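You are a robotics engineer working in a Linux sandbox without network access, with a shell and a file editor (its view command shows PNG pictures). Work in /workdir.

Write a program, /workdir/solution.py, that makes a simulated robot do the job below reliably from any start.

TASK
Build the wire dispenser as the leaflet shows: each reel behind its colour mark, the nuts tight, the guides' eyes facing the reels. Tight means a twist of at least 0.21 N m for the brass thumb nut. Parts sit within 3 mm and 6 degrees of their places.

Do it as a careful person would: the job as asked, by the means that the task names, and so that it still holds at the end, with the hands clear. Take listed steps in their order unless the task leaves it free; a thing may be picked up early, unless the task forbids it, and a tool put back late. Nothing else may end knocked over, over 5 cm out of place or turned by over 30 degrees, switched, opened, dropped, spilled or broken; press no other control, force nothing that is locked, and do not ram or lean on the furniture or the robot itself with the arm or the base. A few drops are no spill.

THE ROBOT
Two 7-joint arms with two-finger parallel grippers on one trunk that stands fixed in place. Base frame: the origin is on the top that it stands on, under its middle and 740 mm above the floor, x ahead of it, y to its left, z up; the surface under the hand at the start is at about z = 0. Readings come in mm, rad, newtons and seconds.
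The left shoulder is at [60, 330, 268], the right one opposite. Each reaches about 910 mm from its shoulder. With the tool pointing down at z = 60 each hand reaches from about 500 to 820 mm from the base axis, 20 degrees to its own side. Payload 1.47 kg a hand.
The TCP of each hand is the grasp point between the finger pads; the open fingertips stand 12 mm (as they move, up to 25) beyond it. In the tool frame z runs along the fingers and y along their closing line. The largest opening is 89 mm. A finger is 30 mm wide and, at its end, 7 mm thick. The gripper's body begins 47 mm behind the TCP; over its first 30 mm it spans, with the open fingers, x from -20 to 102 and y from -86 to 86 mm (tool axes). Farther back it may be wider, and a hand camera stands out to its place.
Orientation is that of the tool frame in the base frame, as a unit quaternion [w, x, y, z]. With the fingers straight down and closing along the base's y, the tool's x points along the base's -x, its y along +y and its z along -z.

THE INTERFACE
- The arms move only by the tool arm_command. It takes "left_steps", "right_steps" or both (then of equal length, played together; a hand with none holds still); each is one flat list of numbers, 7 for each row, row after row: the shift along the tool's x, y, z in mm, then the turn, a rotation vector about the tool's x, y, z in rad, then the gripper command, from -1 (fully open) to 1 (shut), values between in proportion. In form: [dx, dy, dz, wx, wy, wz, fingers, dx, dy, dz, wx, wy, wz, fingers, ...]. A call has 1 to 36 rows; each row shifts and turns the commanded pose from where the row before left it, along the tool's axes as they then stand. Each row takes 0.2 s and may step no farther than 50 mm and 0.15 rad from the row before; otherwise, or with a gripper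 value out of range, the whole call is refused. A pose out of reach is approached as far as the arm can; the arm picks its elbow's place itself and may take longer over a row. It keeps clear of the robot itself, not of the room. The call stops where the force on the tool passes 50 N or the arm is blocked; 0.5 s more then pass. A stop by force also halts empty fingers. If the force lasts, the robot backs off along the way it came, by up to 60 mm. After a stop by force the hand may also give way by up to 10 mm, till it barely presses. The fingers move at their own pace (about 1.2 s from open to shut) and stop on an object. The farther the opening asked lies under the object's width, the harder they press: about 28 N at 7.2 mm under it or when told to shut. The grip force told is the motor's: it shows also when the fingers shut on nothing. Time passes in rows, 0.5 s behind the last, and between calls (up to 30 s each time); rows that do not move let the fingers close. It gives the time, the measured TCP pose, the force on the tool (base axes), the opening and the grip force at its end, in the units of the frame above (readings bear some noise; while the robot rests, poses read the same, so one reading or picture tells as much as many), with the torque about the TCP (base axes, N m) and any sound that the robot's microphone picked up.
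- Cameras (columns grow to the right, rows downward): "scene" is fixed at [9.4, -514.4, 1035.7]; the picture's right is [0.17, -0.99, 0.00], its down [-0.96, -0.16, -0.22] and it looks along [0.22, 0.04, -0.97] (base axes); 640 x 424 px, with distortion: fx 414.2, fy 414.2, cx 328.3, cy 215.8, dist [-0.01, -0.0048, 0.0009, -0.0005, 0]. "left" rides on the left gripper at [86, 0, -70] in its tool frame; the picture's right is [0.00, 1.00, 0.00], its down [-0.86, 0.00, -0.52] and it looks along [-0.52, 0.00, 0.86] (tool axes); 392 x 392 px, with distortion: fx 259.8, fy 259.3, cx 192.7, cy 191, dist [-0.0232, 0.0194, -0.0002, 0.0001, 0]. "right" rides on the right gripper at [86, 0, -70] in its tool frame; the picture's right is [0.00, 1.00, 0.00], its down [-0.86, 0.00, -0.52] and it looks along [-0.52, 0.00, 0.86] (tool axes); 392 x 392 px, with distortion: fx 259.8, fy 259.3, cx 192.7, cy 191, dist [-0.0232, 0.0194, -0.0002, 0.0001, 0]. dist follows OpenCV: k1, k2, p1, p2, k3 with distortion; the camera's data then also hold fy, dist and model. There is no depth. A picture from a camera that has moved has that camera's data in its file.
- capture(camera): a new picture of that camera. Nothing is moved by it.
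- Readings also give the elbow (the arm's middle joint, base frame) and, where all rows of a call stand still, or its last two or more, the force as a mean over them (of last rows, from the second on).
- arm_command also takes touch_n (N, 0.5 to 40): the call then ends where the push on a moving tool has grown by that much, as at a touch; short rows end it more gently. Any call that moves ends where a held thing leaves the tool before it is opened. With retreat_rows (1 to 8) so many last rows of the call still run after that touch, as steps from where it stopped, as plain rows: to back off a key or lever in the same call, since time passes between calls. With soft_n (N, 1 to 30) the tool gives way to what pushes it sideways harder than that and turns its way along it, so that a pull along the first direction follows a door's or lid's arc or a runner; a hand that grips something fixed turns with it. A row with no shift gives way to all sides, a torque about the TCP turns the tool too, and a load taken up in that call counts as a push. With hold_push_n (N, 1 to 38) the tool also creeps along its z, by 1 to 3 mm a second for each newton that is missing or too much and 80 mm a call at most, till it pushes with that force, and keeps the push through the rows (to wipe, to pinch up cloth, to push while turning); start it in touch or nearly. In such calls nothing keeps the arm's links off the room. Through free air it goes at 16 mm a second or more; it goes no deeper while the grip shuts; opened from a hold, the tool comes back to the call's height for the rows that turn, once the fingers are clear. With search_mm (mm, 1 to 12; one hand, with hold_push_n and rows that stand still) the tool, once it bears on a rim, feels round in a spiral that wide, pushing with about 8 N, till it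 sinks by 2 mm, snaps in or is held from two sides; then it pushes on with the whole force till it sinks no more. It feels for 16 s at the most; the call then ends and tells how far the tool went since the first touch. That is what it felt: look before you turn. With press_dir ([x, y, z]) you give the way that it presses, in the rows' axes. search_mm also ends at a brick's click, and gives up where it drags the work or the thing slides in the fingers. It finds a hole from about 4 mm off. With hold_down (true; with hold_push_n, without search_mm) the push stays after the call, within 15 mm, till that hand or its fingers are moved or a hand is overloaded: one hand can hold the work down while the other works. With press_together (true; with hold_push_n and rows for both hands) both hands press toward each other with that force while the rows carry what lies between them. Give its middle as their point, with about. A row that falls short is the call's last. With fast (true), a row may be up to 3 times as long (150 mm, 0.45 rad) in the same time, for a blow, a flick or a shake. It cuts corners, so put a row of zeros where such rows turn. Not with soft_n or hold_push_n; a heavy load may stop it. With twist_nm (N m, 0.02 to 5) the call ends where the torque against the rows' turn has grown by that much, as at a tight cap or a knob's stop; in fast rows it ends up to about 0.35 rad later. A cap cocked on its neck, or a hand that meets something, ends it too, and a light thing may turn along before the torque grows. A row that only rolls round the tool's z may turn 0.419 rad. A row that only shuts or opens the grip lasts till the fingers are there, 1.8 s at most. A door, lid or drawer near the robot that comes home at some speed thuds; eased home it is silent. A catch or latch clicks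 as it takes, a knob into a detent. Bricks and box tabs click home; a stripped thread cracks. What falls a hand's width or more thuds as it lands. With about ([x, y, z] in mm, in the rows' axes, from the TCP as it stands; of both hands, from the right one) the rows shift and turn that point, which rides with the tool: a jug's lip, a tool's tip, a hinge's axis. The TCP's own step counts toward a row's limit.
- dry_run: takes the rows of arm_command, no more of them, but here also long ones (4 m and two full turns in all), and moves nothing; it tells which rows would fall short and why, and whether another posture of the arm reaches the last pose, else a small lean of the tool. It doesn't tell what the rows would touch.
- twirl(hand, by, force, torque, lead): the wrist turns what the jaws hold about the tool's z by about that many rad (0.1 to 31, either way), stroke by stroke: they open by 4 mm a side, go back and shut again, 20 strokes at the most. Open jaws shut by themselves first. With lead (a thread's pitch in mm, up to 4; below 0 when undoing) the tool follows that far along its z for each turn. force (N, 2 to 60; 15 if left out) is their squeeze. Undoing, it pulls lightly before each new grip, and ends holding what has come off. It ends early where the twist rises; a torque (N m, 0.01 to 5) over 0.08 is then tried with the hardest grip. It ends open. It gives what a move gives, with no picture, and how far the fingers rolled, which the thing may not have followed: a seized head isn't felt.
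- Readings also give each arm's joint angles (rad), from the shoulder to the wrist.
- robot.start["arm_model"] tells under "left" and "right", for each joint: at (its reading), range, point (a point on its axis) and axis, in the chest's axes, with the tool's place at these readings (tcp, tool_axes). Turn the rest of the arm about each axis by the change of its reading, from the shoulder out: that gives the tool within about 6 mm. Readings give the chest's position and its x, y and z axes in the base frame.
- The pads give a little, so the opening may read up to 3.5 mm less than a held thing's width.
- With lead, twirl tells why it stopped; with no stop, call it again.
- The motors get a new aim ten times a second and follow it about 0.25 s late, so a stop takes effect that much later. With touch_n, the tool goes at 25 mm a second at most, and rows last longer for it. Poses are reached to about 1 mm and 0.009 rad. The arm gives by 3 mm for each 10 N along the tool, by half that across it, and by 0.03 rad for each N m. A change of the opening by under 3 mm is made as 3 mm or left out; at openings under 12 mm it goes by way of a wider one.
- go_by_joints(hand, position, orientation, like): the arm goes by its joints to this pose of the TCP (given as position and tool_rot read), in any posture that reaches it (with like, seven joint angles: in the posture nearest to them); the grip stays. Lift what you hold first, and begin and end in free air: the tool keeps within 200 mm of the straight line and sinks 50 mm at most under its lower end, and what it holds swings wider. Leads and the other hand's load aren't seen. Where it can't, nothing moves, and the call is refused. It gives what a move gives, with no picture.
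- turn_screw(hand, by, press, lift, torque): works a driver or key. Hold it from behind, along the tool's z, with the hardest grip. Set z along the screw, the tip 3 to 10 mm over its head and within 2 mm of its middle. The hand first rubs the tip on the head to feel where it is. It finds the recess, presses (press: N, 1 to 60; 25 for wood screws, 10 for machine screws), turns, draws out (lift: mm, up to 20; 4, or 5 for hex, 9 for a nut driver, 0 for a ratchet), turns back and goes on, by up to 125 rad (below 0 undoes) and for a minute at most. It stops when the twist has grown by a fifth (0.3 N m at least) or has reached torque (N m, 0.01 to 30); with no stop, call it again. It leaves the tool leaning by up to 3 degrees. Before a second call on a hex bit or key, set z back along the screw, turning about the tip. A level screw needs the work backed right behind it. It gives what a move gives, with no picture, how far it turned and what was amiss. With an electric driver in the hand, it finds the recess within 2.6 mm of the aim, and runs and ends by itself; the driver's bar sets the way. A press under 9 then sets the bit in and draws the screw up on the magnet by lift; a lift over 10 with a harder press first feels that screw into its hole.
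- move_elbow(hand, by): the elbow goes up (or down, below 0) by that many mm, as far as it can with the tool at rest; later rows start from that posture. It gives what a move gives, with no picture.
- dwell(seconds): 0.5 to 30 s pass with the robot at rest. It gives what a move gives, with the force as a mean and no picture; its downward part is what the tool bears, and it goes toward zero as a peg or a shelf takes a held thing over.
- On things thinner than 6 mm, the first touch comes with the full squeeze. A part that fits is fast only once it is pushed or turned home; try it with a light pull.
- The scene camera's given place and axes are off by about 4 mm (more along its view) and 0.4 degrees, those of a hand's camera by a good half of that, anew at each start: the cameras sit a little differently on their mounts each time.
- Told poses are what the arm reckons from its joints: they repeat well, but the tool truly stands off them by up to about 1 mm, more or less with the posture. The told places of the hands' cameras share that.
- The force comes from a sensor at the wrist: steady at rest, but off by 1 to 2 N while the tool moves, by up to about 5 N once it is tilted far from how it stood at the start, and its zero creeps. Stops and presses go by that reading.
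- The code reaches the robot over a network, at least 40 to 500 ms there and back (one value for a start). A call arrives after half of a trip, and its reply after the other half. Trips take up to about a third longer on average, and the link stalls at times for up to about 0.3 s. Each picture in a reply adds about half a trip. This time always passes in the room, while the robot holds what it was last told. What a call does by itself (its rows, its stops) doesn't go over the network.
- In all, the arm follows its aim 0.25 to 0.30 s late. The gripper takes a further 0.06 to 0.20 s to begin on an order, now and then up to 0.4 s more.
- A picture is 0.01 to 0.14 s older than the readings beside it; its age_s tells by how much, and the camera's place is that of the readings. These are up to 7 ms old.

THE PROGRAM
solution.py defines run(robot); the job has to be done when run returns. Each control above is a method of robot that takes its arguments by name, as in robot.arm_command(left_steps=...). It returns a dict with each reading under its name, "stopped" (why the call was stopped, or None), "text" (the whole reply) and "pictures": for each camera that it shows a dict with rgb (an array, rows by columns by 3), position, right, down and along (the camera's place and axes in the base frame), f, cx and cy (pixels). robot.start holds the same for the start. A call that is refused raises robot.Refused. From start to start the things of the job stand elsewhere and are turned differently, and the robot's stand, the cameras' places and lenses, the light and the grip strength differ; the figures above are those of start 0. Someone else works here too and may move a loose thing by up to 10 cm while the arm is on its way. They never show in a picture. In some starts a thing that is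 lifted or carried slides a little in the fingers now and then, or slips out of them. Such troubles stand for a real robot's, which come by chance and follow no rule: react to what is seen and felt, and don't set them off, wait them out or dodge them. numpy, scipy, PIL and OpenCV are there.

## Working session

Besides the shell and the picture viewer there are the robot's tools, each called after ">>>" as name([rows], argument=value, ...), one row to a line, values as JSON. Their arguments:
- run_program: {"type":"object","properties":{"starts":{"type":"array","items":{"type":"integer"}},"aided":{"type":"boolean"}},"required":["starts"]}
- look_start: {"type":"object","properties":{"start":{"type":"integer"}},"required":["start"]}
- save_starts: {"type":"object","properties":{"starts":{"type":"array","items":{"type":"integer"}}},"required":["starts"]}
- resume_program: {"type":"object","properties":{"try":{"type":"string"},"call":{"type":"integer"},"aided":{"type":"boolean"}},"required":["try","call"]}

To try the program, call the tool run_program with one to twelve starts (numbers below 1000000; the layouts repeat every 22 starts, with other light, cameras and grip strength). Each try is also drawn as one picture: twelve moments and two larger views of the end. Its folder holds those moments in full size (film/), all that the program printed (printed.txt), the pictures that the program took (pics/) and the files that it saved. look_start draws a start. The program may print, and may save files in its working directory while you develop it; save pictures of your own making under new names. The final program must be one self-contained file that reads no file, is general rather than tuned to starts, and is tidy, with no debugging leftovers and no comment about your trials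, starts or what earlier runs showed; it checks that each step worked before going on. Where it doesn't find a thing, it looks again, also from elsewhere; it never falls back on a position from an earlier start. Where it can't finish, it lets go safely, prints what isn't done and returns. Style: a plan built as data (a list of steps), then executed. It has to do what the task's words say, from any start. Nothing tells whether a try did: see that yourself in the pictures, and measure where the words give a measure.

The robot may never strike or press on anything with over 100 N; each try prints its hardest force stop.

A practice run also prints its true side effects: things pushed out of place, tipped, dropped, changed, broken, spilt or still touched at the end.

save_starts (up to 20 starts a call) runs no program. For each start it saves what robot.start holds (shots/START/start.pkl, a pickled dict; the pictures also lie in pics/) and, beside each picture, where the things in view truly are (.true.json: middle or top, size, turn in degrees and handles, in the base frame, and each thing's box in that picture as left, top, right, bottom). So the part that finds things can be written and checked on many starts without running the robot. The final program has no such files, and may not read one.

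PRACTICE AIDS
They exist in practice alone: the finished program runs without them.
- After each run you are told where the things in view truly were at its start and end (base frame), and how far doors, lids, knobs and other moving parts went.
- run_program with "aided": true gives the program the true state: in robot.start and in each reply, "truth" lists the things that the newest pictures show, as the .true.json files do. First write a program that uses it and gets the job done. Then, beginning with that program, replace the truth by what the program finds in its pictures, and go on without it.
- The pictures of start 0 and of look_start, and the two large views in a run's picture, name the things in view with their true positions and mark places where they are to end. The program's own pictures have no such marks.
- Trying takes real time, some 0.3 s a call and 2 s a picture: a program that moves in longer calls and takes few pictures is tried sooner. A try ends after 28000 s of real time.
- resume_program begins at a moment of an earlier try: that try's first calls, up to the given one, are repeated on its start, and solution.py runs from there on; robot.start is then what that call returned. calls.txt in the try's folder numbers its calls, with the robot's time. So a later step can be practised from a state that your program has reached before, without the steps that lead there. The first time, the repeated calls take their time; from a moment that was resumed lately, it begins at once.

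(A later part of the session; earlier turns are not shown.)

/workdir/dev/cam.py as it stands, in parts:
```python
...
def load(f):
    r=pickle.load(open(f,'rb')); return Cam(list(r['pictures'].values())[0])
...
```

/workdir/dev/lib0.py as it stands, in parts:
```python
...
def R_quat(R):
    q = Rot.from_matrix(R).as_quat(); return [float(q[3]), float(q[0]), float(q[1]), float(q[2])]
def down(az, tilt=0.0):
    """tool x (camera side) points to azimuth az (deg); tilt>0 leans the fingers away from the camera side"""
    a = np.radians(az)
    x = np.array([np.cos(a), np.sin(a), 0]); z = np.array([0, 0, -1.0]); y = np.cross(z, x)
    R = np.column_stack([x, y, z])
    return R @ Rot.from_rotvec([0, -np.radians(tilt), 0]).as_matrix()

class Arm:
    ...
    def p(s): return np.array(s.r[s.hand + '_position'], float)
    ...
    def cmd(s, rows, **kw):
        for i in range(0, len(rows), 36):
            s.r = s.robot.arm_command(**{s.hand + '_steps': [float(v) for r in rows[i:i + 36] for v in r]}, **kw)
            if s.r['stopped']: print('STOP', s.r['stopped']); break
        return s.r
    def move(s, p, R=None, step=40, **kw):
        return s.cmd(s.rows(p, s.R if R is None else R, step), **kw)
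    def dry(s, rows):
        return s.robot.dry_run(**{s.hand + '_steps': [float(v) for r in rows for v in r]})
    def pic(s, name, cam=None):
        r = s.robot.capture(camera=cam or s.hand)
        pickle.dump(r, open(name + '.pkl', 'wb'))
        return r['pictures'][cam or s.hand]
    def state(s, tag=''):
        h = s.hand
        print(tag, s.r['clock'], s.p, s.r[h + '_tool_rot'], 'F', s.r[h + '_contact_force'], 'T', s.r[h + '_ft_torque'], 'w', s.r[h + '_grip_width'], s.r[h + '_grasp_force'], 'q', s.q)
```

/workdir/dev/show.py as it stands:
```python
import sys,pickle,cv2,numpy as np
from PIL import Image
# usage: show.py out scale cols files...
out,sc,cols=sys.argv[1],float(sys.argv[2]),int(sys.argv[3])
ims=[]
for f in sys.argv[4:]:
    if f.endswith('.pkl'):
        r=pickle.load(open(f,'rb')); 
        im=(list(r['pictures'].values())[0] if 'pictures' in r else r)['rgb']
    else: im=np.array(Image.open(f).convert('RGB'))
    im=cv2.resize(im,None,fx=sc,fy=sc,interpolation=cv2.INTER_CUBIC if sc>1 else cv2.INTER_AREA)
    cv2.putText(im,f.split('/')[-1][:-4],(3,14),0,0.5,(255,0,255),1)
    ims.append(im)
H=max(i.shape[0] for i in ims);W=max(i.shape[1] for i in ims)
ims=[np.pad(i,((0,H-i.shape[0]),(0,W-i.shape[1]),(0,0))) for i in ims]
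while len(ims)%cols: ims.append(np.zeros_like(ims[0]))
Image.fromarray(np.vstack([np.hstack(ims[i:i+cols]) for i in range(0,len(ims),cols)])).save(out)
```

>>> run_program(starts=[0])

```text
start 0: the program ran to its end; ended at 35 s after 203 calls; force stops 0; side effects: none; picture: runs/006_start0/film.png
truly, at the start (base frame, mm): dispenser base middle [226.0, -464.0, 46.0], turned -82.0 degrees; brake hub middle [404.0, -386.0, 9.0], turned 173.0 degrees; yellow wire reel middle [393.0, -250.0, 23.0], turned -175.0 degrees; clamp hub middle [156.0, -650.0, 9.0], turned 179.0 degrees; wire guide middle [368.0, -458.0, 30.0], turned -90.0 degrees; brake hub middle [317.0, -288.0, 9.0], turned 172.0 degrees; white wire reel middle [242.0, -278.0, 23.0], turned 163.0 degrees; clamp hub middle [285.0, -675.0, 9.0], turned -176.0 degrees; wire guide middle [368.0, -510.0, 30.0], turned -90.0 degrees; brake hub middle [404.0, -165.0, 9.0], turned -177.0 degrees; blue wire reel middle [228.0, -191.0, 23.0], turned 166.0 degrees; clamp hub middle [347.0, -610.0, 9.0], turned -180.0 degrees; wire guide middle [368.0, -562.0, 30.0], turned -90.0 degrees; brass thumb nut middle [146.0, -704.0, 7.0], turned 157.0 degrees; brass thumb nut middle [229.0, -725.0, 7.0], turned 174.0 degrees; brass thumb nut middle [401.0, -632.0, 7.0], turned -166.0 degrees
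truly, at the end (base frame, mm): dispenser base middle [226.0, -464.0, 46.0], turned -82.0 degrees; brake hub middle [404.0, -386.0, 9.0], turned 173.0 degrees; yellow wire reel middle [393.0, -250.0, 23.0], turned -175.0 degrees; clamp hub middle [156.0, -650.0, 9.0], turned 179.0 degrees; wire guide middle [368.0, -458.0, 30.0], turned -90.0 degrees; brake hub middle [317.0, -288.0, 9.0], turned 172.0 degrees; white wire reel middle [242.0, -278.0, 23.0], turned 163.0 degrees; clamp hub middle [285.0, -675.0, 9.0], turned -176.0 degrees; wire guide middle [368.0, -510.0, 30.0], turned -90.0 degrees; brake hub middle [404.0, -165.0, 9.0], turned -177.0 degrees; blue wire reel middle [228.0, -191.0, 23.0], turned 166.0 degrees; clamp hub middle [347.0, -610.0, 9.0], turned -180.0 degrees; wire guide middle [368.0, -562.0, 30.0], turned -90.0 degrees; brass thumb nut middle [146.0, -704.0, 7.0], turned 157.0 degrees; brass thumb nut middle [229.0, -725.0, 7.0], turned 174.0 degrees; brass thumb nut middle [401.0, -632.0, 7.0], turned -166.0 degrees
dy', '165:body']
-1 tilt 10 az -45 ['135:body', '130:body', '130:body', '120:body', '120:body']
-1 tilt 10 az -90 ['155:body', '145:body', '150:body', '140:body', '135:body']
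-1 tilt 10 az -135 ['150:body', '130:joint 4, 7 at its end (1 ', '130:body', '115:body', '115:body']
-1 tilt 20 az 0 ['95:body', '95:body', '90:body', '90:body', '85:body']
-1 tilt 20 az 45 ['125:body', '125:body', '125:body', '115:body', '115:body']
-1 tilt 20 az 90 ['140:body', '140:body', '135:body', '130:body', '130:body']
-1 tilt 20 az 135 ['125:body', '125:body', '125:body', '115:body', '115:body']
-1 tilt 20 az 180 ['145:body', '145:body', '140:body', '135:body', '150:body']
-1 tilt 20 az -45 ['125:body', '125:body', '125:body', '115:body', '115:body']
-1 tilt 20 az -90 ['140:body', '140:body', '135:body', '130:body', '130:body']
-1 tilt 20 az -135 ['125:body', '130:body', '130:body', '115:body', '115:body']
-1 tilt 30 az 0 ['80:body', '85:body', '85:body', 'ok', 'ok']
-1 tilt 30 az 45 ['125:body', '125:body', '120:body', '115:body', '115:body']
-1 tilt 30 az 90 ['135:body', '135:body', '125:body', '125:body', '120:body']
-1 tilt 30 az 135 ['125:body', '125:body', '120:body', '115:body', '115:body']
-1 tilt 30 az 180 ['125:body', '125:body', '120:body', '120:body', '125:body']
-1 tilt 30 az -45 ['125:body', '125:body', '120:body', '115:body', '115:body']
-1 tilt 30 az -90 ['135:body', '135:body', '125:body', '125:body', '120:body']
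-1 tilt 30 az -135 ['135:body', '125:body', '120:body', '115:body', '115:body']
0.5 tilt 0 az 0 ['180:body', '165:joint 2, 4 at its end (1 ', '150:joint 2, 4 at its end (1 ', '125:joint 2, 4 at its end (1 ', '125:body']
0.5 tilt 0 az 45 ['180:body', '165:joint 2, 4 at its end (1 ', '150:joint 2, 4 at its end (1 ', '125:joint 2, 4 at its end (1 ', '120:body']
0.5 tilt 0 az 90 ['180:body', '165:joint 2, 4 at its end (1 ', '160:body', '155:body', '150:body']
0.5 tilt 0 az 135 ['180:body', '165:joint 2, 4 at its end (1 ', '150:joint 2, 4 at its end (1 ', '125:joint 2, 4 at its end (1 ', '125:body']
0.5 tilt 0 az 180 ['180:body', '180:body', '180:body', '175:body', '175:body']
0.5 tilt 0 az -45 ['180:body', '165:joint 2, 4 at its end (1 ', '150:joint 2, 4 at its end (1 ', '125:joint 2, 4 at its end (1 ', '125:body']
0.5 tilt 0 az -90 ['180:body', '165:joint 2, 4 at its end (1 ', '160:body', '155:body', '150:body']
0.5 tilt 0 az -135 ['195:body', '175:joint 4, 7 at its end (1 ', '165:joint 4, 7 at its end (1 ', '135:joint 4, 7 at its end (1 ', '120:body']
```

```bash
cd /workdir; d=$(ls -d runs/*|tail -1); cut -c1-220 $d/printed.txt | head -20
```

```text
 3.0 [ 300.  -561.   250.7] [0.0, 0.0, 1.0, 0.0] F [0.0, 0.4, -0.6] T [-0.05, 0.01, 0.0] w 88.8 0.0 q [-1.279 -0.539  0.435  2.426  0.232  1.22   2.161]
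 6.8 [ 330.3 -399.   199.6] [0.0, 0.707, -0.707, -0.001] F [-0.4, 0.5, -0.7] T [-0.06, -0.05, 0.0] w 88.8 0.2 q [-0.677 -0.707  0.384  2.688  0.272  1.14   1.075]
 9.9 [ 329.8 -330.3  199.6] [0.001, 1.0, 0.0, 0.001] F [-0.1, 0.5, -0.5] T [-0.07, -0.02, -0.01] w 88.8 0.1 q [-0.215 -0.714  0.192  2.721  0.138  1.126 -0.126]
-1 tilt 0 az 0 ['180:body', '165:joint 2, 4 at its end (1 ', '150:joint 2, 4 at its end (1 ', '125:joint 2, 4 at its end (1 ', '125:body']
-1 tilt 0 az 45 ['180:body', '165:joint 2, 4 at its end (1 ', '150:joint 2, 4 at its end (1 ', '125:joint 2, 4 at its end (1 ', '120:body']
-1 tilt 0 az 90 ['180:body', '165:joint 2, 4 at its end (1 ', '160:body', '155:body', '150:body']
-1 tilt 0 az 135 ['180:body', '165:joint 2, 4 at its end (1 ', '150:joint 2, 4 at its end (1 ', '125:joint 2, 4 at its end (1 ', '125:body']
-1 tilt 0 az 180 ['180:body', '180:body', '180:body', '175:body', '175:body']
-1 tilt 0 az -45 ['180:body', '165:joint 2, 4 at its end (1 ', '150:joint 2, 4 at its end (1 ', '125:joint 2, 4 at its end (1 ', '125:body']
-1 tilt 0 az -90 ['180:body', '165:joint 2, 4 at its end (1 ', '160:body', '155:body', '150:body']
-1 tilt 0 az -135 ['195:body', '175:joint 4, 7 at its end (1 ', '165:joint 4, 7 at its end (1 ', '135:joint 4, 7 at its end (1 ', '120:body']
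-1 tilt 10 az 0 ['135:body', '115:joint 2, 4 at its end (1 ', '105:body', '110:body', '105:body']
-1 tilt 10 az 45 ['135:body', '125:body', '130:body', '115:body', '115:body']
-1 tilt 10 az 90 ['155:body', '145:body', '145:body', '145:body', '135:body']
-1 tilt 10 az 135 ['135:body', '130:body', '130:body', '120:body', '120:body']
-1 tilt 10 az 180 ['165:body', '165:body', '160:body', '155:body', '165:body']
-1 tilt 10 az -45 ['135:body', '130:body', '130:body', '120:body', '120:body']
-1 tilt 10 az -90 ['155:body', '145:body', '150:body', '140:body', '135:body']
-1 tilt 10 az -135 ['150:body', '130:joint 4, 7 at its end (1 ', '130:body', '115:body', '115:body']
-1 tilt 20 az 0 ['95:body', '95:body', '90:body', '90:body', '85:body']
```

```bash
cd /workdir; cat > dev/e4.py <<'E'
import re
def run(robot):
    A = Arm(robot, 'right'); L = Arm(robot, 'left')
    # left camera looks level toward -y
    L.move([330, 60, 330], down(90+0, 0)); L.state()
    L.move([330, 0, 330], down(90, 59)); L.state()
    A.move([300, -560, 250], down(180)); A.state()
    A.move([330, -400, 200], down(-90)); A.state()
    A.move([330, -200, 210], down(0)); A.state()
    A.pic('g0','left')
    A.move([330, -200, 210], down(-90)); A.state()
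    A.pic('g1','left')
    for g in (-0.5,0,0.25,0.5,0.75,1):
        A.grip=g; A.cmd([[0]*6+[g]]); A.state('grip %g'%g)
        A.pic('h%d'%(g*100+100),'left'); A.pic('k%d'%(g*100+100))
    A.grip=0.5; A.cmd([[0]*6+[0.5]]); A.state()
    A.move([330, -330, 200], down(0)); A.state()
    L.move([330, 60, 330], down(90+0, 0)); L.state()
    for az,tilt,side in [(0,0,20),(0,0,35),(0,10,20),(0,10,35),(0,5,45),(180,20,20),(180,20,35),(180,30,20),(180,30,35),(180,40,0),(180,40,20),(90,0,20),(90,0,35),(90,0,45),(-90,0,20),(90,0,0)]:
            out=[]
            for dy in (-33,0):
                z=58
                R=Rot.from_rotvec([-np.radians(-side),0,0]).as_matrix()@Rot.from_rotvec([0,np.radians(tilt),0]).as_matrix()@down(az)
                p1=np.array([330,-330,200.]); p2=np.array([310,-330+dy,z*1.])
                rows=A.rows(p1,down(az*0.5),n=1)+A.rows(p1,down(az),p0=p1,R0=down(az*0.5),n=1)+A.rows(p2,R,p0=p1,R0=down(az),n=1)
                rows+=A.rows([260,-330+dy,z],R,p0=p2,R0=R,n=1)
                rows+=A.rows([135,-330+dy,z],R,p0=np.array([260,-330+dy,z*1.]),R0=R,n=25)
                t=A.dry(rows)['text']
                m=re.search(r'row (\d+)',t)
                if m:
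                    k=int(m.group(1)); why=re.search(r'\(row \d+: ([^;]*)',t).group(1)
                    out.append('%d:%s'%(200-5*(k-5), 'body' if 'body' in why else why[:25]))
                else: out.append('ok')
            print('az',az,'tilt',tilt,'side',side,R[:,2].round(2),out)
E
cat dev/lib0.py dev/e4.py > solution.py; python3 - <<'E'
import json,numpy as np
for s in range(22):
    b=[t for c in ['scene','left','right'] for t in json.load(open(f'/workdir/shots/{s}/pics/000_{c}.true.json'))['things'] if t['name']=='dispenser base'][0]
    a=np.radians(b['yaw']); ex=np.array([np.cos(a),np.sin(a)]); ey=np.array([-np.sin(a),np.cos(a)])
    c=np.array(b['centre'][:2])-[60,-330]
    print(s,b['yaw'],[(c+u*ex-47*ey).round().astype(int).tolist() for u in(-88,0,88)],[round(np.linalg.norm(c+u*ex-47*ey)) for u in(-88,0,88)],[round(np.linalg.norm(c+u*ex+28*ey)) for u in(-88,0,88)])
E
```

```text
0 -82.0 [[107, -53], [119, -141], [132, -228]] [120, 184, 263] [186, 233, 299]
1 -84.0 [[107, -56], [116, -144], [125, -231]] [121, 185, 263] [188, 234, 300]
2 -85.0 [[148, -52], [155, -140], [163, -228]] [157, 209, 280] [227, 266, 325]
3 -88.0 [[109, -28], [112, -116], [115, -204]] [112, 161, 234] [186, 218, 277]
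4 -80.0 [[88, -43], [104, -130], [119, -217]] [99, 166, 247] [165, 213, 281]
5 -89.0 [[114, -36], [116, -124], [118, -212]] [120, 170, 242] [193, 227, 285]
6 -98.0 [[113, -33], [100, -120], [88, -208]] [118, 157, 226] [192, 218, 272]
7 -84.0 [[92, -33], [101, -121], [110, -208]] [98, 158, 236] [169, 209, 273]
8 -77.0 [[95, -41], [115, -127], [135, -212]] [104, 171, 252] [170, 218, 285]
9 -92.0 [[102, -35], [99, -123], [96, -211]] [108, 158, 232] [181, 215, 274]
10 -98.0 [[145, -29], [132, -116], [120, -204]] [148, 176, 236] [223, 243, 289]
11 -93.0 [[131, -17], [126, -105], [121, -192]] [132, 164, 228] [207, 228, 278]
12 -92.0 [[114, -22], [111, -110], [108, -198]] [116, 157, 226] [191, 218, 272]
13 -92.0 [[146, -16], [143, -104], [140, -192]] [147, 177, 238] [222, 243, 290]
14 -87.0 [[113, -29], [118, -116], [123, -204]] [117, 166, 238] [190, 223, 281]
15 -77.0 [[96, -52], [116, -138], [136, -223]] [109, 180, 261] [173, 224, 294]
16 -101.0 [[141, -23], [124, -109], [107, -195]] [142, 165, 223] [217, 233, 277]
17 -96.0 [[139, -31], [130, -118], [121, -206]] [143, 176, 239] [217, 240, 290]
18 -89.0 [[132, -53], [134, -141], [136, -229]] [143, 194, 266] [214, 251, 310]
19 -94.0 [[146, -16], [140, -104], [134, -192]] [147, 174, 234] [222, 241, 287]
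20 -93.0 [[113, 49], [108, -39], [103, -126]] [123, 115, 163] [193, 188, 221]
21 -93.0 [[131, -20], [126, -108], [121, -195]] [132, 166, 230] [207, 230, 280]
```

>>> run_program(starts=[0])

```text
start 0: the program ran to its end; ended at 40 s after 61 calls; force stops 0; side effects: none; picture: runs/007_start0/film.png
truly, at the start (base frame, mm): dispenser base middle [226.0, -464.0, 46.0], turned -82.0 degrees; brake hub middle [404.0, -386.0, 9.0], turned 173.0 degrees; yellow wire reel middle [393.0, -250.0, 23.0], turned -175.0 degrees; clamp hub middle [156.0, -650.0, 9.0], turned 179.0 degrees; wire guide middle [368.0, -458.0, 30.0], turned -90.0 degrees; brake hub middle [317.0, -288.0, 9.0], turned 172.0 degrees; white wire reel middle [242.0, -278.0, 23.0], turned 163.0 degrees; clamp hub middle [285.0, -675.0, 9.0], turned -176.0 degrees; wire guide middle [368.0, -510.0, 30.0], turned -90.0 degrees; brake hub middle [404.0, -165.0, 9.0], turned -177.0 degrees; blue wire reel middle [228.0, -191.0, 23.0], turned 166.0 degrees; clamp hub middle [347.0, -610.0, 9.0], turned -180.0 degrees; wire guide middle [368.0, -562.0, 30.0], turned -90.0 degrees; brass thumb nut middle [146.0, -704.0, 7.0], turned 157.0 degrees; brass thumb nut middle [229.0, -725.0, 7.0], turned 174.0 degrees; brass thumb nut middle [401.0, -632.0, 7.0], turned -166.0 degrees
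truly, at the end (base frame, mm): dispenser base middle [226.0, -464.0, 46.0], turned -82.0 degrees; brake hub middle [404.0, -386.0, 9.0], turned 173.0 degrees; yellow wire reel middle [393.0, -250.0, 23.0], turned -175.0 degrees; clamp hub middle [156.0, -650.0, 9.0], turned 179.0 degrees; wire guide middle [368.0, -458.0, 30.0], turned -90.0 degrees; brake hub middle [317.0, -288.0, 9.0], turned 172.0 degrees; white wire reel middle [242.0, -278.0, 23.0], turned 163.0 degrees; clamp hub middle [285.0, -675.0, 9.0], turned -176.0 degrees; wire guide middle [368.0, -510.0, 30.0], turned -90.0 degrees; brake hub middle [404.0, -165.0, 9.0], turned -177.0 degrees; blue wire reel middle [228.0, -191.0, 23.0], turned 166.0 degrees; clamp hub middle [347.0, -610.0, 9.0], turned -180.0 degrees; wire guide middle [368.0, -562.0, 30.0], turned -90.0 degrees; brass thumb nut middle [146.0, -704.0, 7.0], turned 157.0 degrees; brass thumb nut middle [229.0, -725.0, 7.0], turned 174.0 degrees; brass thumb nut middle [401.0, -632.0, 7.0], turned -166.0 degrees
3] [-0.001, 0.708, -0.706, 0.0] F [-0.2, 0.1, -0.4] T [-0.02, -0.02, -0.01] w 44.1 0.0 q [-0.414 -0.801  0.731  2.592  0.532  1.25   1.529]
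grip 0.25 23.9 [ 330.2 -200.4  209.3] [-0.001, 0.708, -0.706, 0.0] F [-0.1, 0.1, -0.4] T [-0.03, -0.01, -0.01] w 32.7 0.1 q [-0.414 -0.801  0.731  2.592  0.532  1.25   1.529]
grip 0.5 25.3 [ 330.2 -200.4  209.3] [-0.001, 0.708, -0.706, 0.0] F [-0.3, 0.1, -0.5] T [-0.02, -0.03, -0.01] w 21.9 0.0 q [-0.414 -0.801  0.731  2.592  0.532  1.25   1.529]
grip 0.75 26.7 [ 330.2 -200.4  209.3] [-0.001, 0.708, -0.706, 0.0] F [-0.2, 0.2, -0.5] T [-0.04, -0.01, 0.0] w 10.8 0.1 q [-0.414 -0.801  0.731  2.592  0.532  1.25   1.529]
grip 1 28.4 [ 330.2 -200.4  209.3] [-0.001, 0.708, -0.706, 0.0] F [-0.2, 0.1, -0.5] T [-0.02, -0.02, 0.0] w 0.0 22.5 q [-0.414 -0.801  0.731  2.592  0.532  1.25   1.529]
 30.1 [ 330.2 -200.4  209.2] [-0.001, 0.708, -0.706, 0.0] F [-0.3, 0.2, -0.4] T [-0.03, -0.04, 0.0] w 21.9 0.0 q [-0.414 -0.801  0.731  2.592  0.532  1.25   1.529]
 33.3 [ 329.8 -330.2  198.6] [0.001, 1.0, -0.001, 0.0] F [-0.1, 0.0, -0.4] T [-0.01, -0.02, 0.0] w 21.9 0.1 q [-0.185 -0.709  0.169  2.721  0.12   1.122 -0.106]
 35.5 [329.4  59.6 330.2] [0.0, 0.706, 0.708, -0.001] F [-0.4, 0.1, 0.1] T [0.0, -0.04, -0.01] w 88.8 0.1 q [-0.56   1.227  2.239  1.979 -0.939  1.983 -3.033]
az 0 tilt 0 side 20 [ 0.    0.34 -0.94] ['110:joint 2, 4 at its end (1 ', '145:joint 2, 4 at its end (1 ']
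az 0 tilt 0 side 35 [ 0.    0.57 -0.82] ['100:body', '120:body']
az 0 tilt 10 side 20 [-0.17  0.34 -0.93] ['110:body', '110:body']
az 0 tilt 10 side 35 [-0.17  0.56 -0.81] ['105:body', '105:body']
az 0 tilt 5 side 45 [-0.09  0.7  -0.7 ] ['100:body', '100:body']
az 180 tilt 20 side 20 [-0.34  0.32 -0.88] ['115:body', '140:body']
az 180 tilt 20 side 35 [-0.34  0.54 -0.77] ['105:body', '125:body']
az 180 tilt 30 side 20 [-0.5   0.3  -0.81] ['110:body', '120:body']
az 180 tilt 30 side 35 [-0.5   0.5  -0.71] ['110:body', '110:body']
az 180 tilt 40 side 0 [-0.64  0.   -0.77] ['110:body', '110:body']
az 180 tilt 40 side 20 [-0.64  0.26 -0.72] ['110:body', '110:body']
az 90 tilt 0 side 20 [ 0.    0.34 -0.94] ['120:body', '145:joint 2, 4 at its end (1 ']
az 90 tilt 0 side 35 [ 0.    0.57 -0.82] ['115:body', '140:body']
az 90 tilt 0 side 45 [ 0.    0.71 -0.71] ['110:body', '140:body']
az -90 tilt 0 side 20 [ 0.    0.34 -0.94] ['120:body', '145:joint 2, 4 at its end (1 ']
az 90 tilt 0 side 0 [ 0.  0. -1.] ['160:joint 2, 4 at its end (1 ', '165:joint 2, 4 at its end (1 ']
```

```bash
cd /workdir; d=$(ls -d runs/*|tail -1); cut -c1-150 $d/printed.txt | head -16; python3 dev/show.py tmp/a.png 1.25 4 $d/g?.pkl $d/h{50,100,150,200}.pkl $d/k{50,100,150,200}.pkl
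```

```text
 4.9 [330.2  60.2 329.1] [0.0, 0.707, 0.707, 0.001] F [-0.2, 0.2, 0.0] T [-0.02, -0.03, 0.0] w 88.8 0.1 q [-0.372  1.431  2.34   1.951 -1.075  2.201 -
 7.2 [329.4   1.5 331.2] [0.335, 0.619, 0.625, -0.336] F [0.3, 0.1, -0.3] T [-0.04, 0.04, -0.03] w 88.8 0.1 q [-0.796  2.054  2.196  2.536 -1.435  1.3
 9.6 [ 300.  -559.1  249.8] [-0.001, 0.0, 1.0, 0.0] F [-0.1, 0.0, -1.0] T [-0.01, -0.01, 0.0] w 88.8 0.1 q [-1.278 -0.543  0.438  2.431  0.234  1.22  
 12.6 [ 329.9 -400.3  200.4] [-0.001, -0.707, 0.707, 0.0] F [-0.8, 0.2, -0.5] T [-0.02, -0.1, -0.01] w 88.8 0.0 q [-0.682 -0.709  0.386  2.686  0.271 
 15.7 [ 330.2 -200.4  210.8] [0.001, 1.0, 0.0, 0.002] F [-0.6, 0.1, -0.5] T [-0.01, -0.09, -0.01] w 88.8 0.0 q [-0.066 -0.653  0.456  2.609  0.293  1.
 18.9 [ 330.4 -200.5  209.5] [0.002, -0.707, 0.707, -0.001] F [-0.4, 0.1, -0.4] T [-0.03, -0.05, 0.0] w 88.8 0.1 q [-0.415 -0.803  0.731  2.592  0.532
grip -0.5 20.6 [ 330.2 -200.4  209.3] [-0.001, 0.708, -0.706, 0.0] F [-0.3, 0.1, -0.4] T [-0.02, -0.03, -0.01] w 66.9 0.1 q [-0.414 -0.801  0.731  2.5
grip 0 22.2 [ 330.2 -200.4  209.3] [-0.001, 0.708, -0.706, 0.0] F [-0.2, 0.1, -0.4] T [-0.02, -0.02, -0.01] w 44.1 0.0 q [-0.414 -0.801  0.731  2.592 
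grip 0.25 23.9 [ 330.2 -200.4  209.3] [-0.001, 0.708, -0.706, 0.0] F [-0.1, 0.1, -0.4] T [-0.03, -0.01, -0.01] w 32.7 0.1 q [-0.414 -0.801  0.731  2.5
grip 0.5 25.3 [ 330.2 -200.4  209.3] [-0.001, 0.708, -0.706, 0.0] F [-0.3, 0.1, -0.5] T [-0.02, -0.03, -0.01] w 21.9 0.0 q [-0.414 -0.801  0.731  2.59
grip 0.75 26.7 [ 330.2 -200.4  209.3] [-0.001, 0.708, -0.706, 0.0] F [-0.2, 0.2, -0.5] T [-0.04, -0.01, 0.0] w 10.8 0.1 q [-0.414 -0.801  0.731  2.592
grip 1 28.4 [ 330.2 -200.4  209.3] [-0.001, 0.708, -0.706, 0.0] F [-0.2, 0.1, -0.5] T [-0.02, -0.02, 0.0] w 0.0 22.5 q [-0.414 -0.801  0.731  2.592  0
 30.1 [ 330.2 -200.4  209.2] [-0.001, 0.708, -0.706, 0.0] F [-0.3, 0.2, -0.4] T [-0.03, -0.04, 0.0] w 21.9 0.0 q [-0.414 -0.801  0.731  2.592  0.532  
 33.3 [ 329.8 -330.2  198.6] [0.001, 1.0, -0.001, 0.0] F [-0.1, 0.0, -0.4] T [-0.01, -0.02, 0.0] w 21.9 0.1 q [-0.185 -0.709  0.169  2.721  0.12   1.1
 35.5 [329.4  59.6 330.2] [0.0, 0.706, 0.708, -0.001] F [-0.4, 0.1, 0.1] T [0.0, -0.04, -0.01] w 88.8 0.1 q [-0.56   1.227  2.239  1.979 -0.939  1.983
az 0 tilt 0 side 20 [ 0.    0.34 -0.94] ['110:joint 2, 4 at its end (1 ', '145:joint 2, 4 at its end (1 ']
```

View /workdir/tmp/a.png

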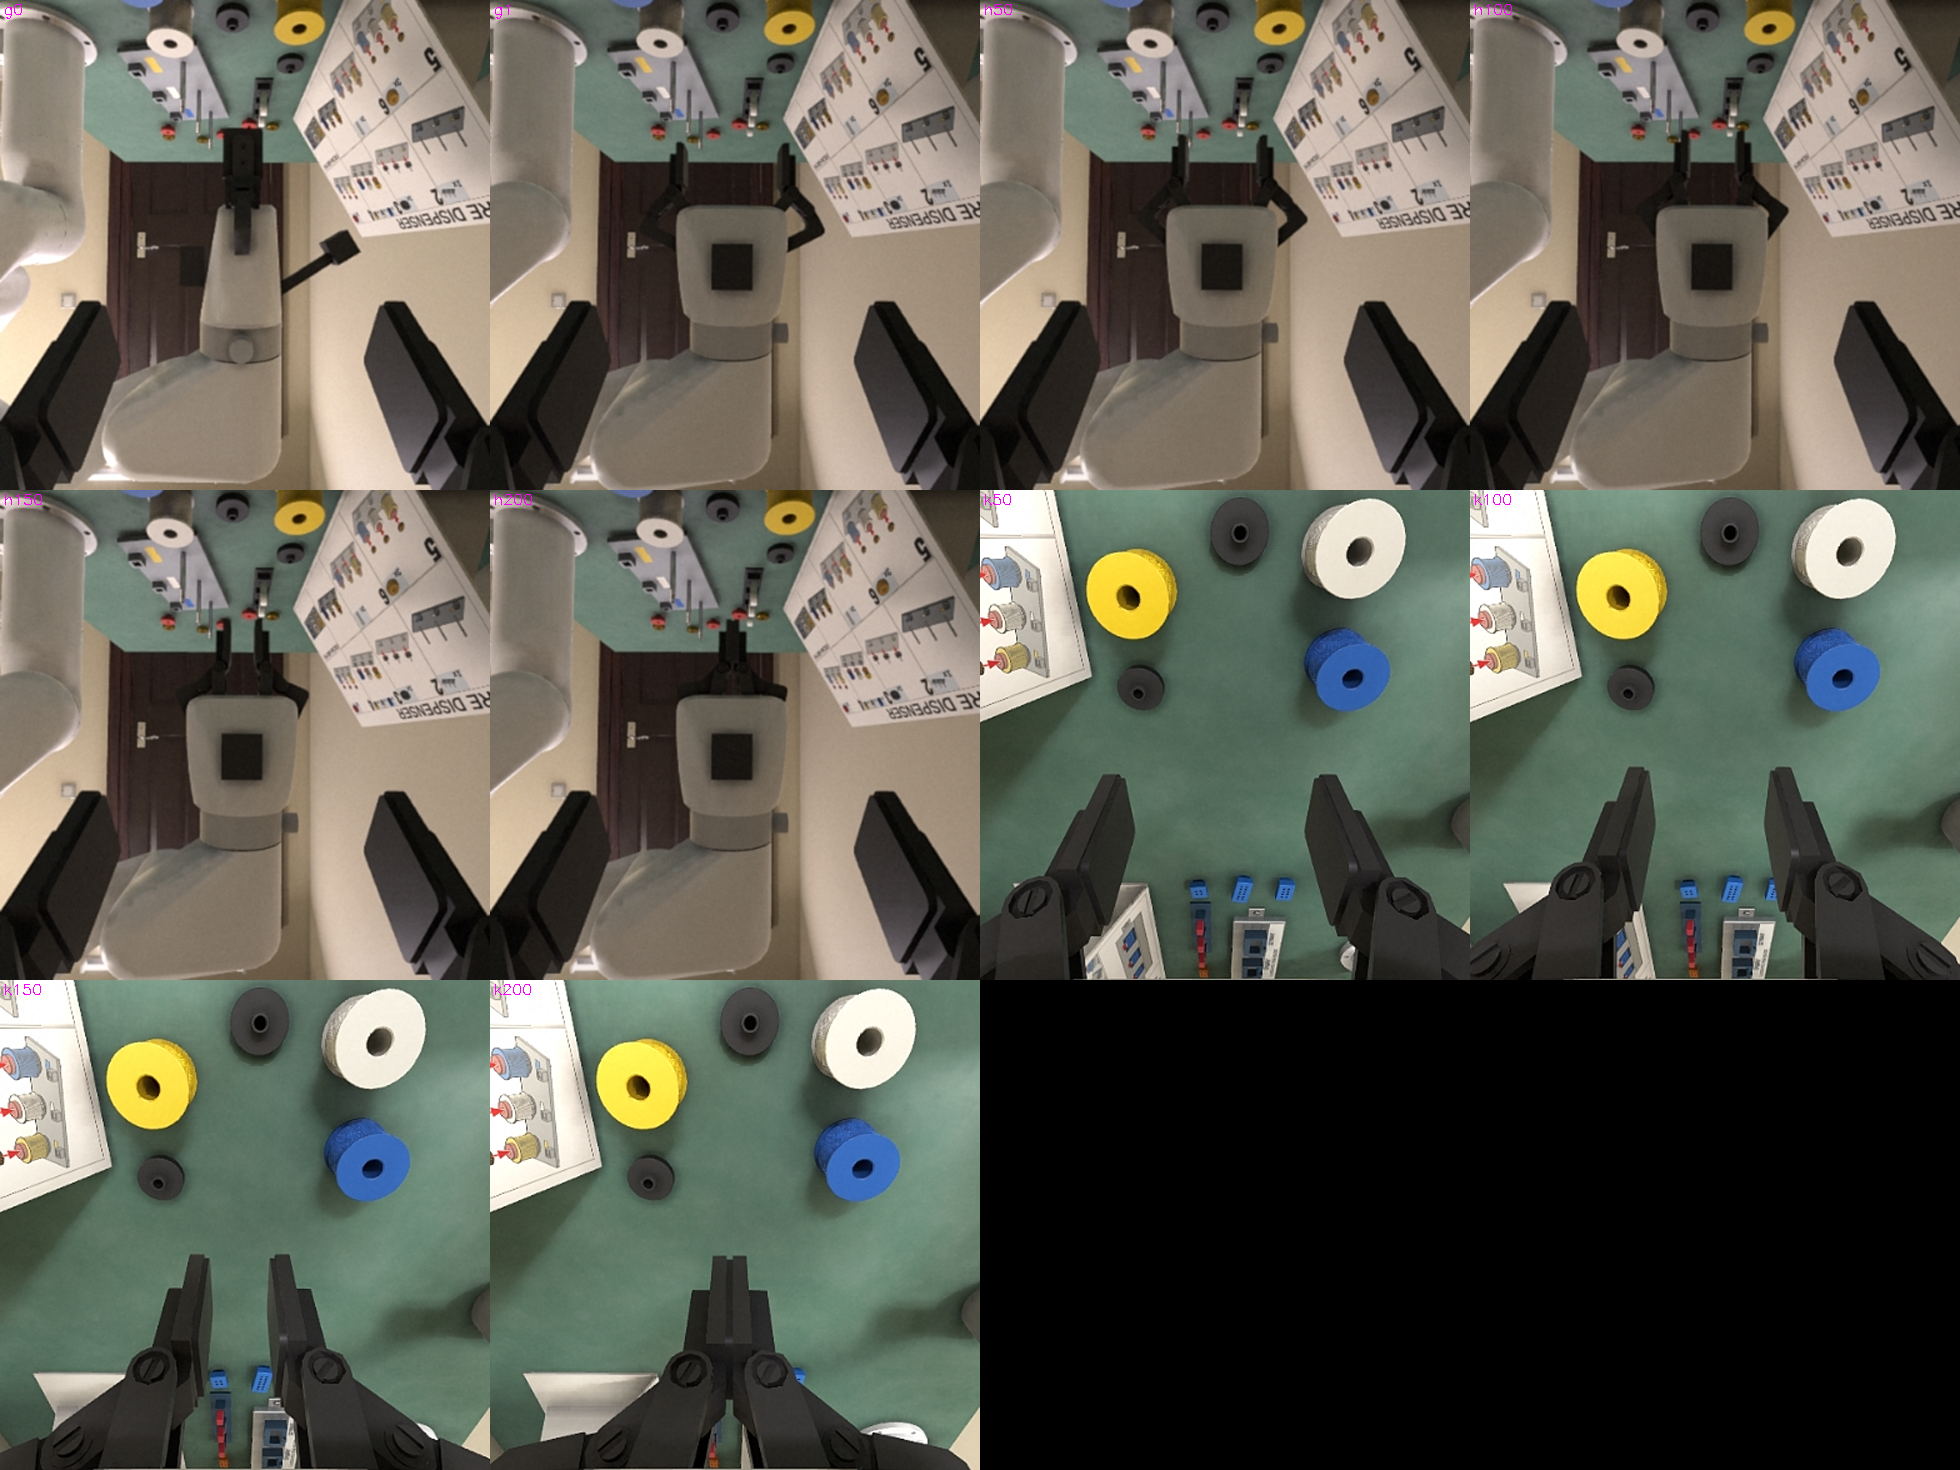

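```bash
cd /workdir; cat > dev/e5.py <<'E'
def run(robot):
    A = Arm(robot, 'right'); L = Arm(robot, 'left')
    pickle.dump(robot.start, open('start.pkl','wb'))
    L.move([330, 230, 380]); L.state()
    A.r = L.r
    if A.p[0] > 400: A.move([380, A.p[1], 340]); A.state()
    R = down(-35, -15)
    A.r = robot.go_by_joints(hand='right', position=[320, -620, 300], orientation=R_quat(R), like=[-0.8, -0.4, 0, 2.2, 0, 1.0, 0]); A.state('joints')
    print(A.r['text'][:300])
    A.move([320, -640, 280], down(0, -15)); A.state(); A.pic('s0')
    A.move([340, -430, 280], down(0, -15)); A.state(); A.pic('s1')
    A.move([330, -180, 280], down(0, -15)); A.state(); A.pic('s2')
    b = [t for t in A.robot.start['truth'] if t['name'] == 'dispenser base'][0]
    c = np.array(b['centre'][:2])
    for k, (az, d, z) in enumerate([(0, 0, 150), (75, 20, 160), (-90, 20, 160), (-170, 50, 170), (0, 20, 230)]):
        A.move([c[0] + d, c[1], z], down(az)); A.state(); A.pic('c%d' % k)
E
cat dev/lib0.py dev/e5.py > solution.py
```

```text
(no output)
```

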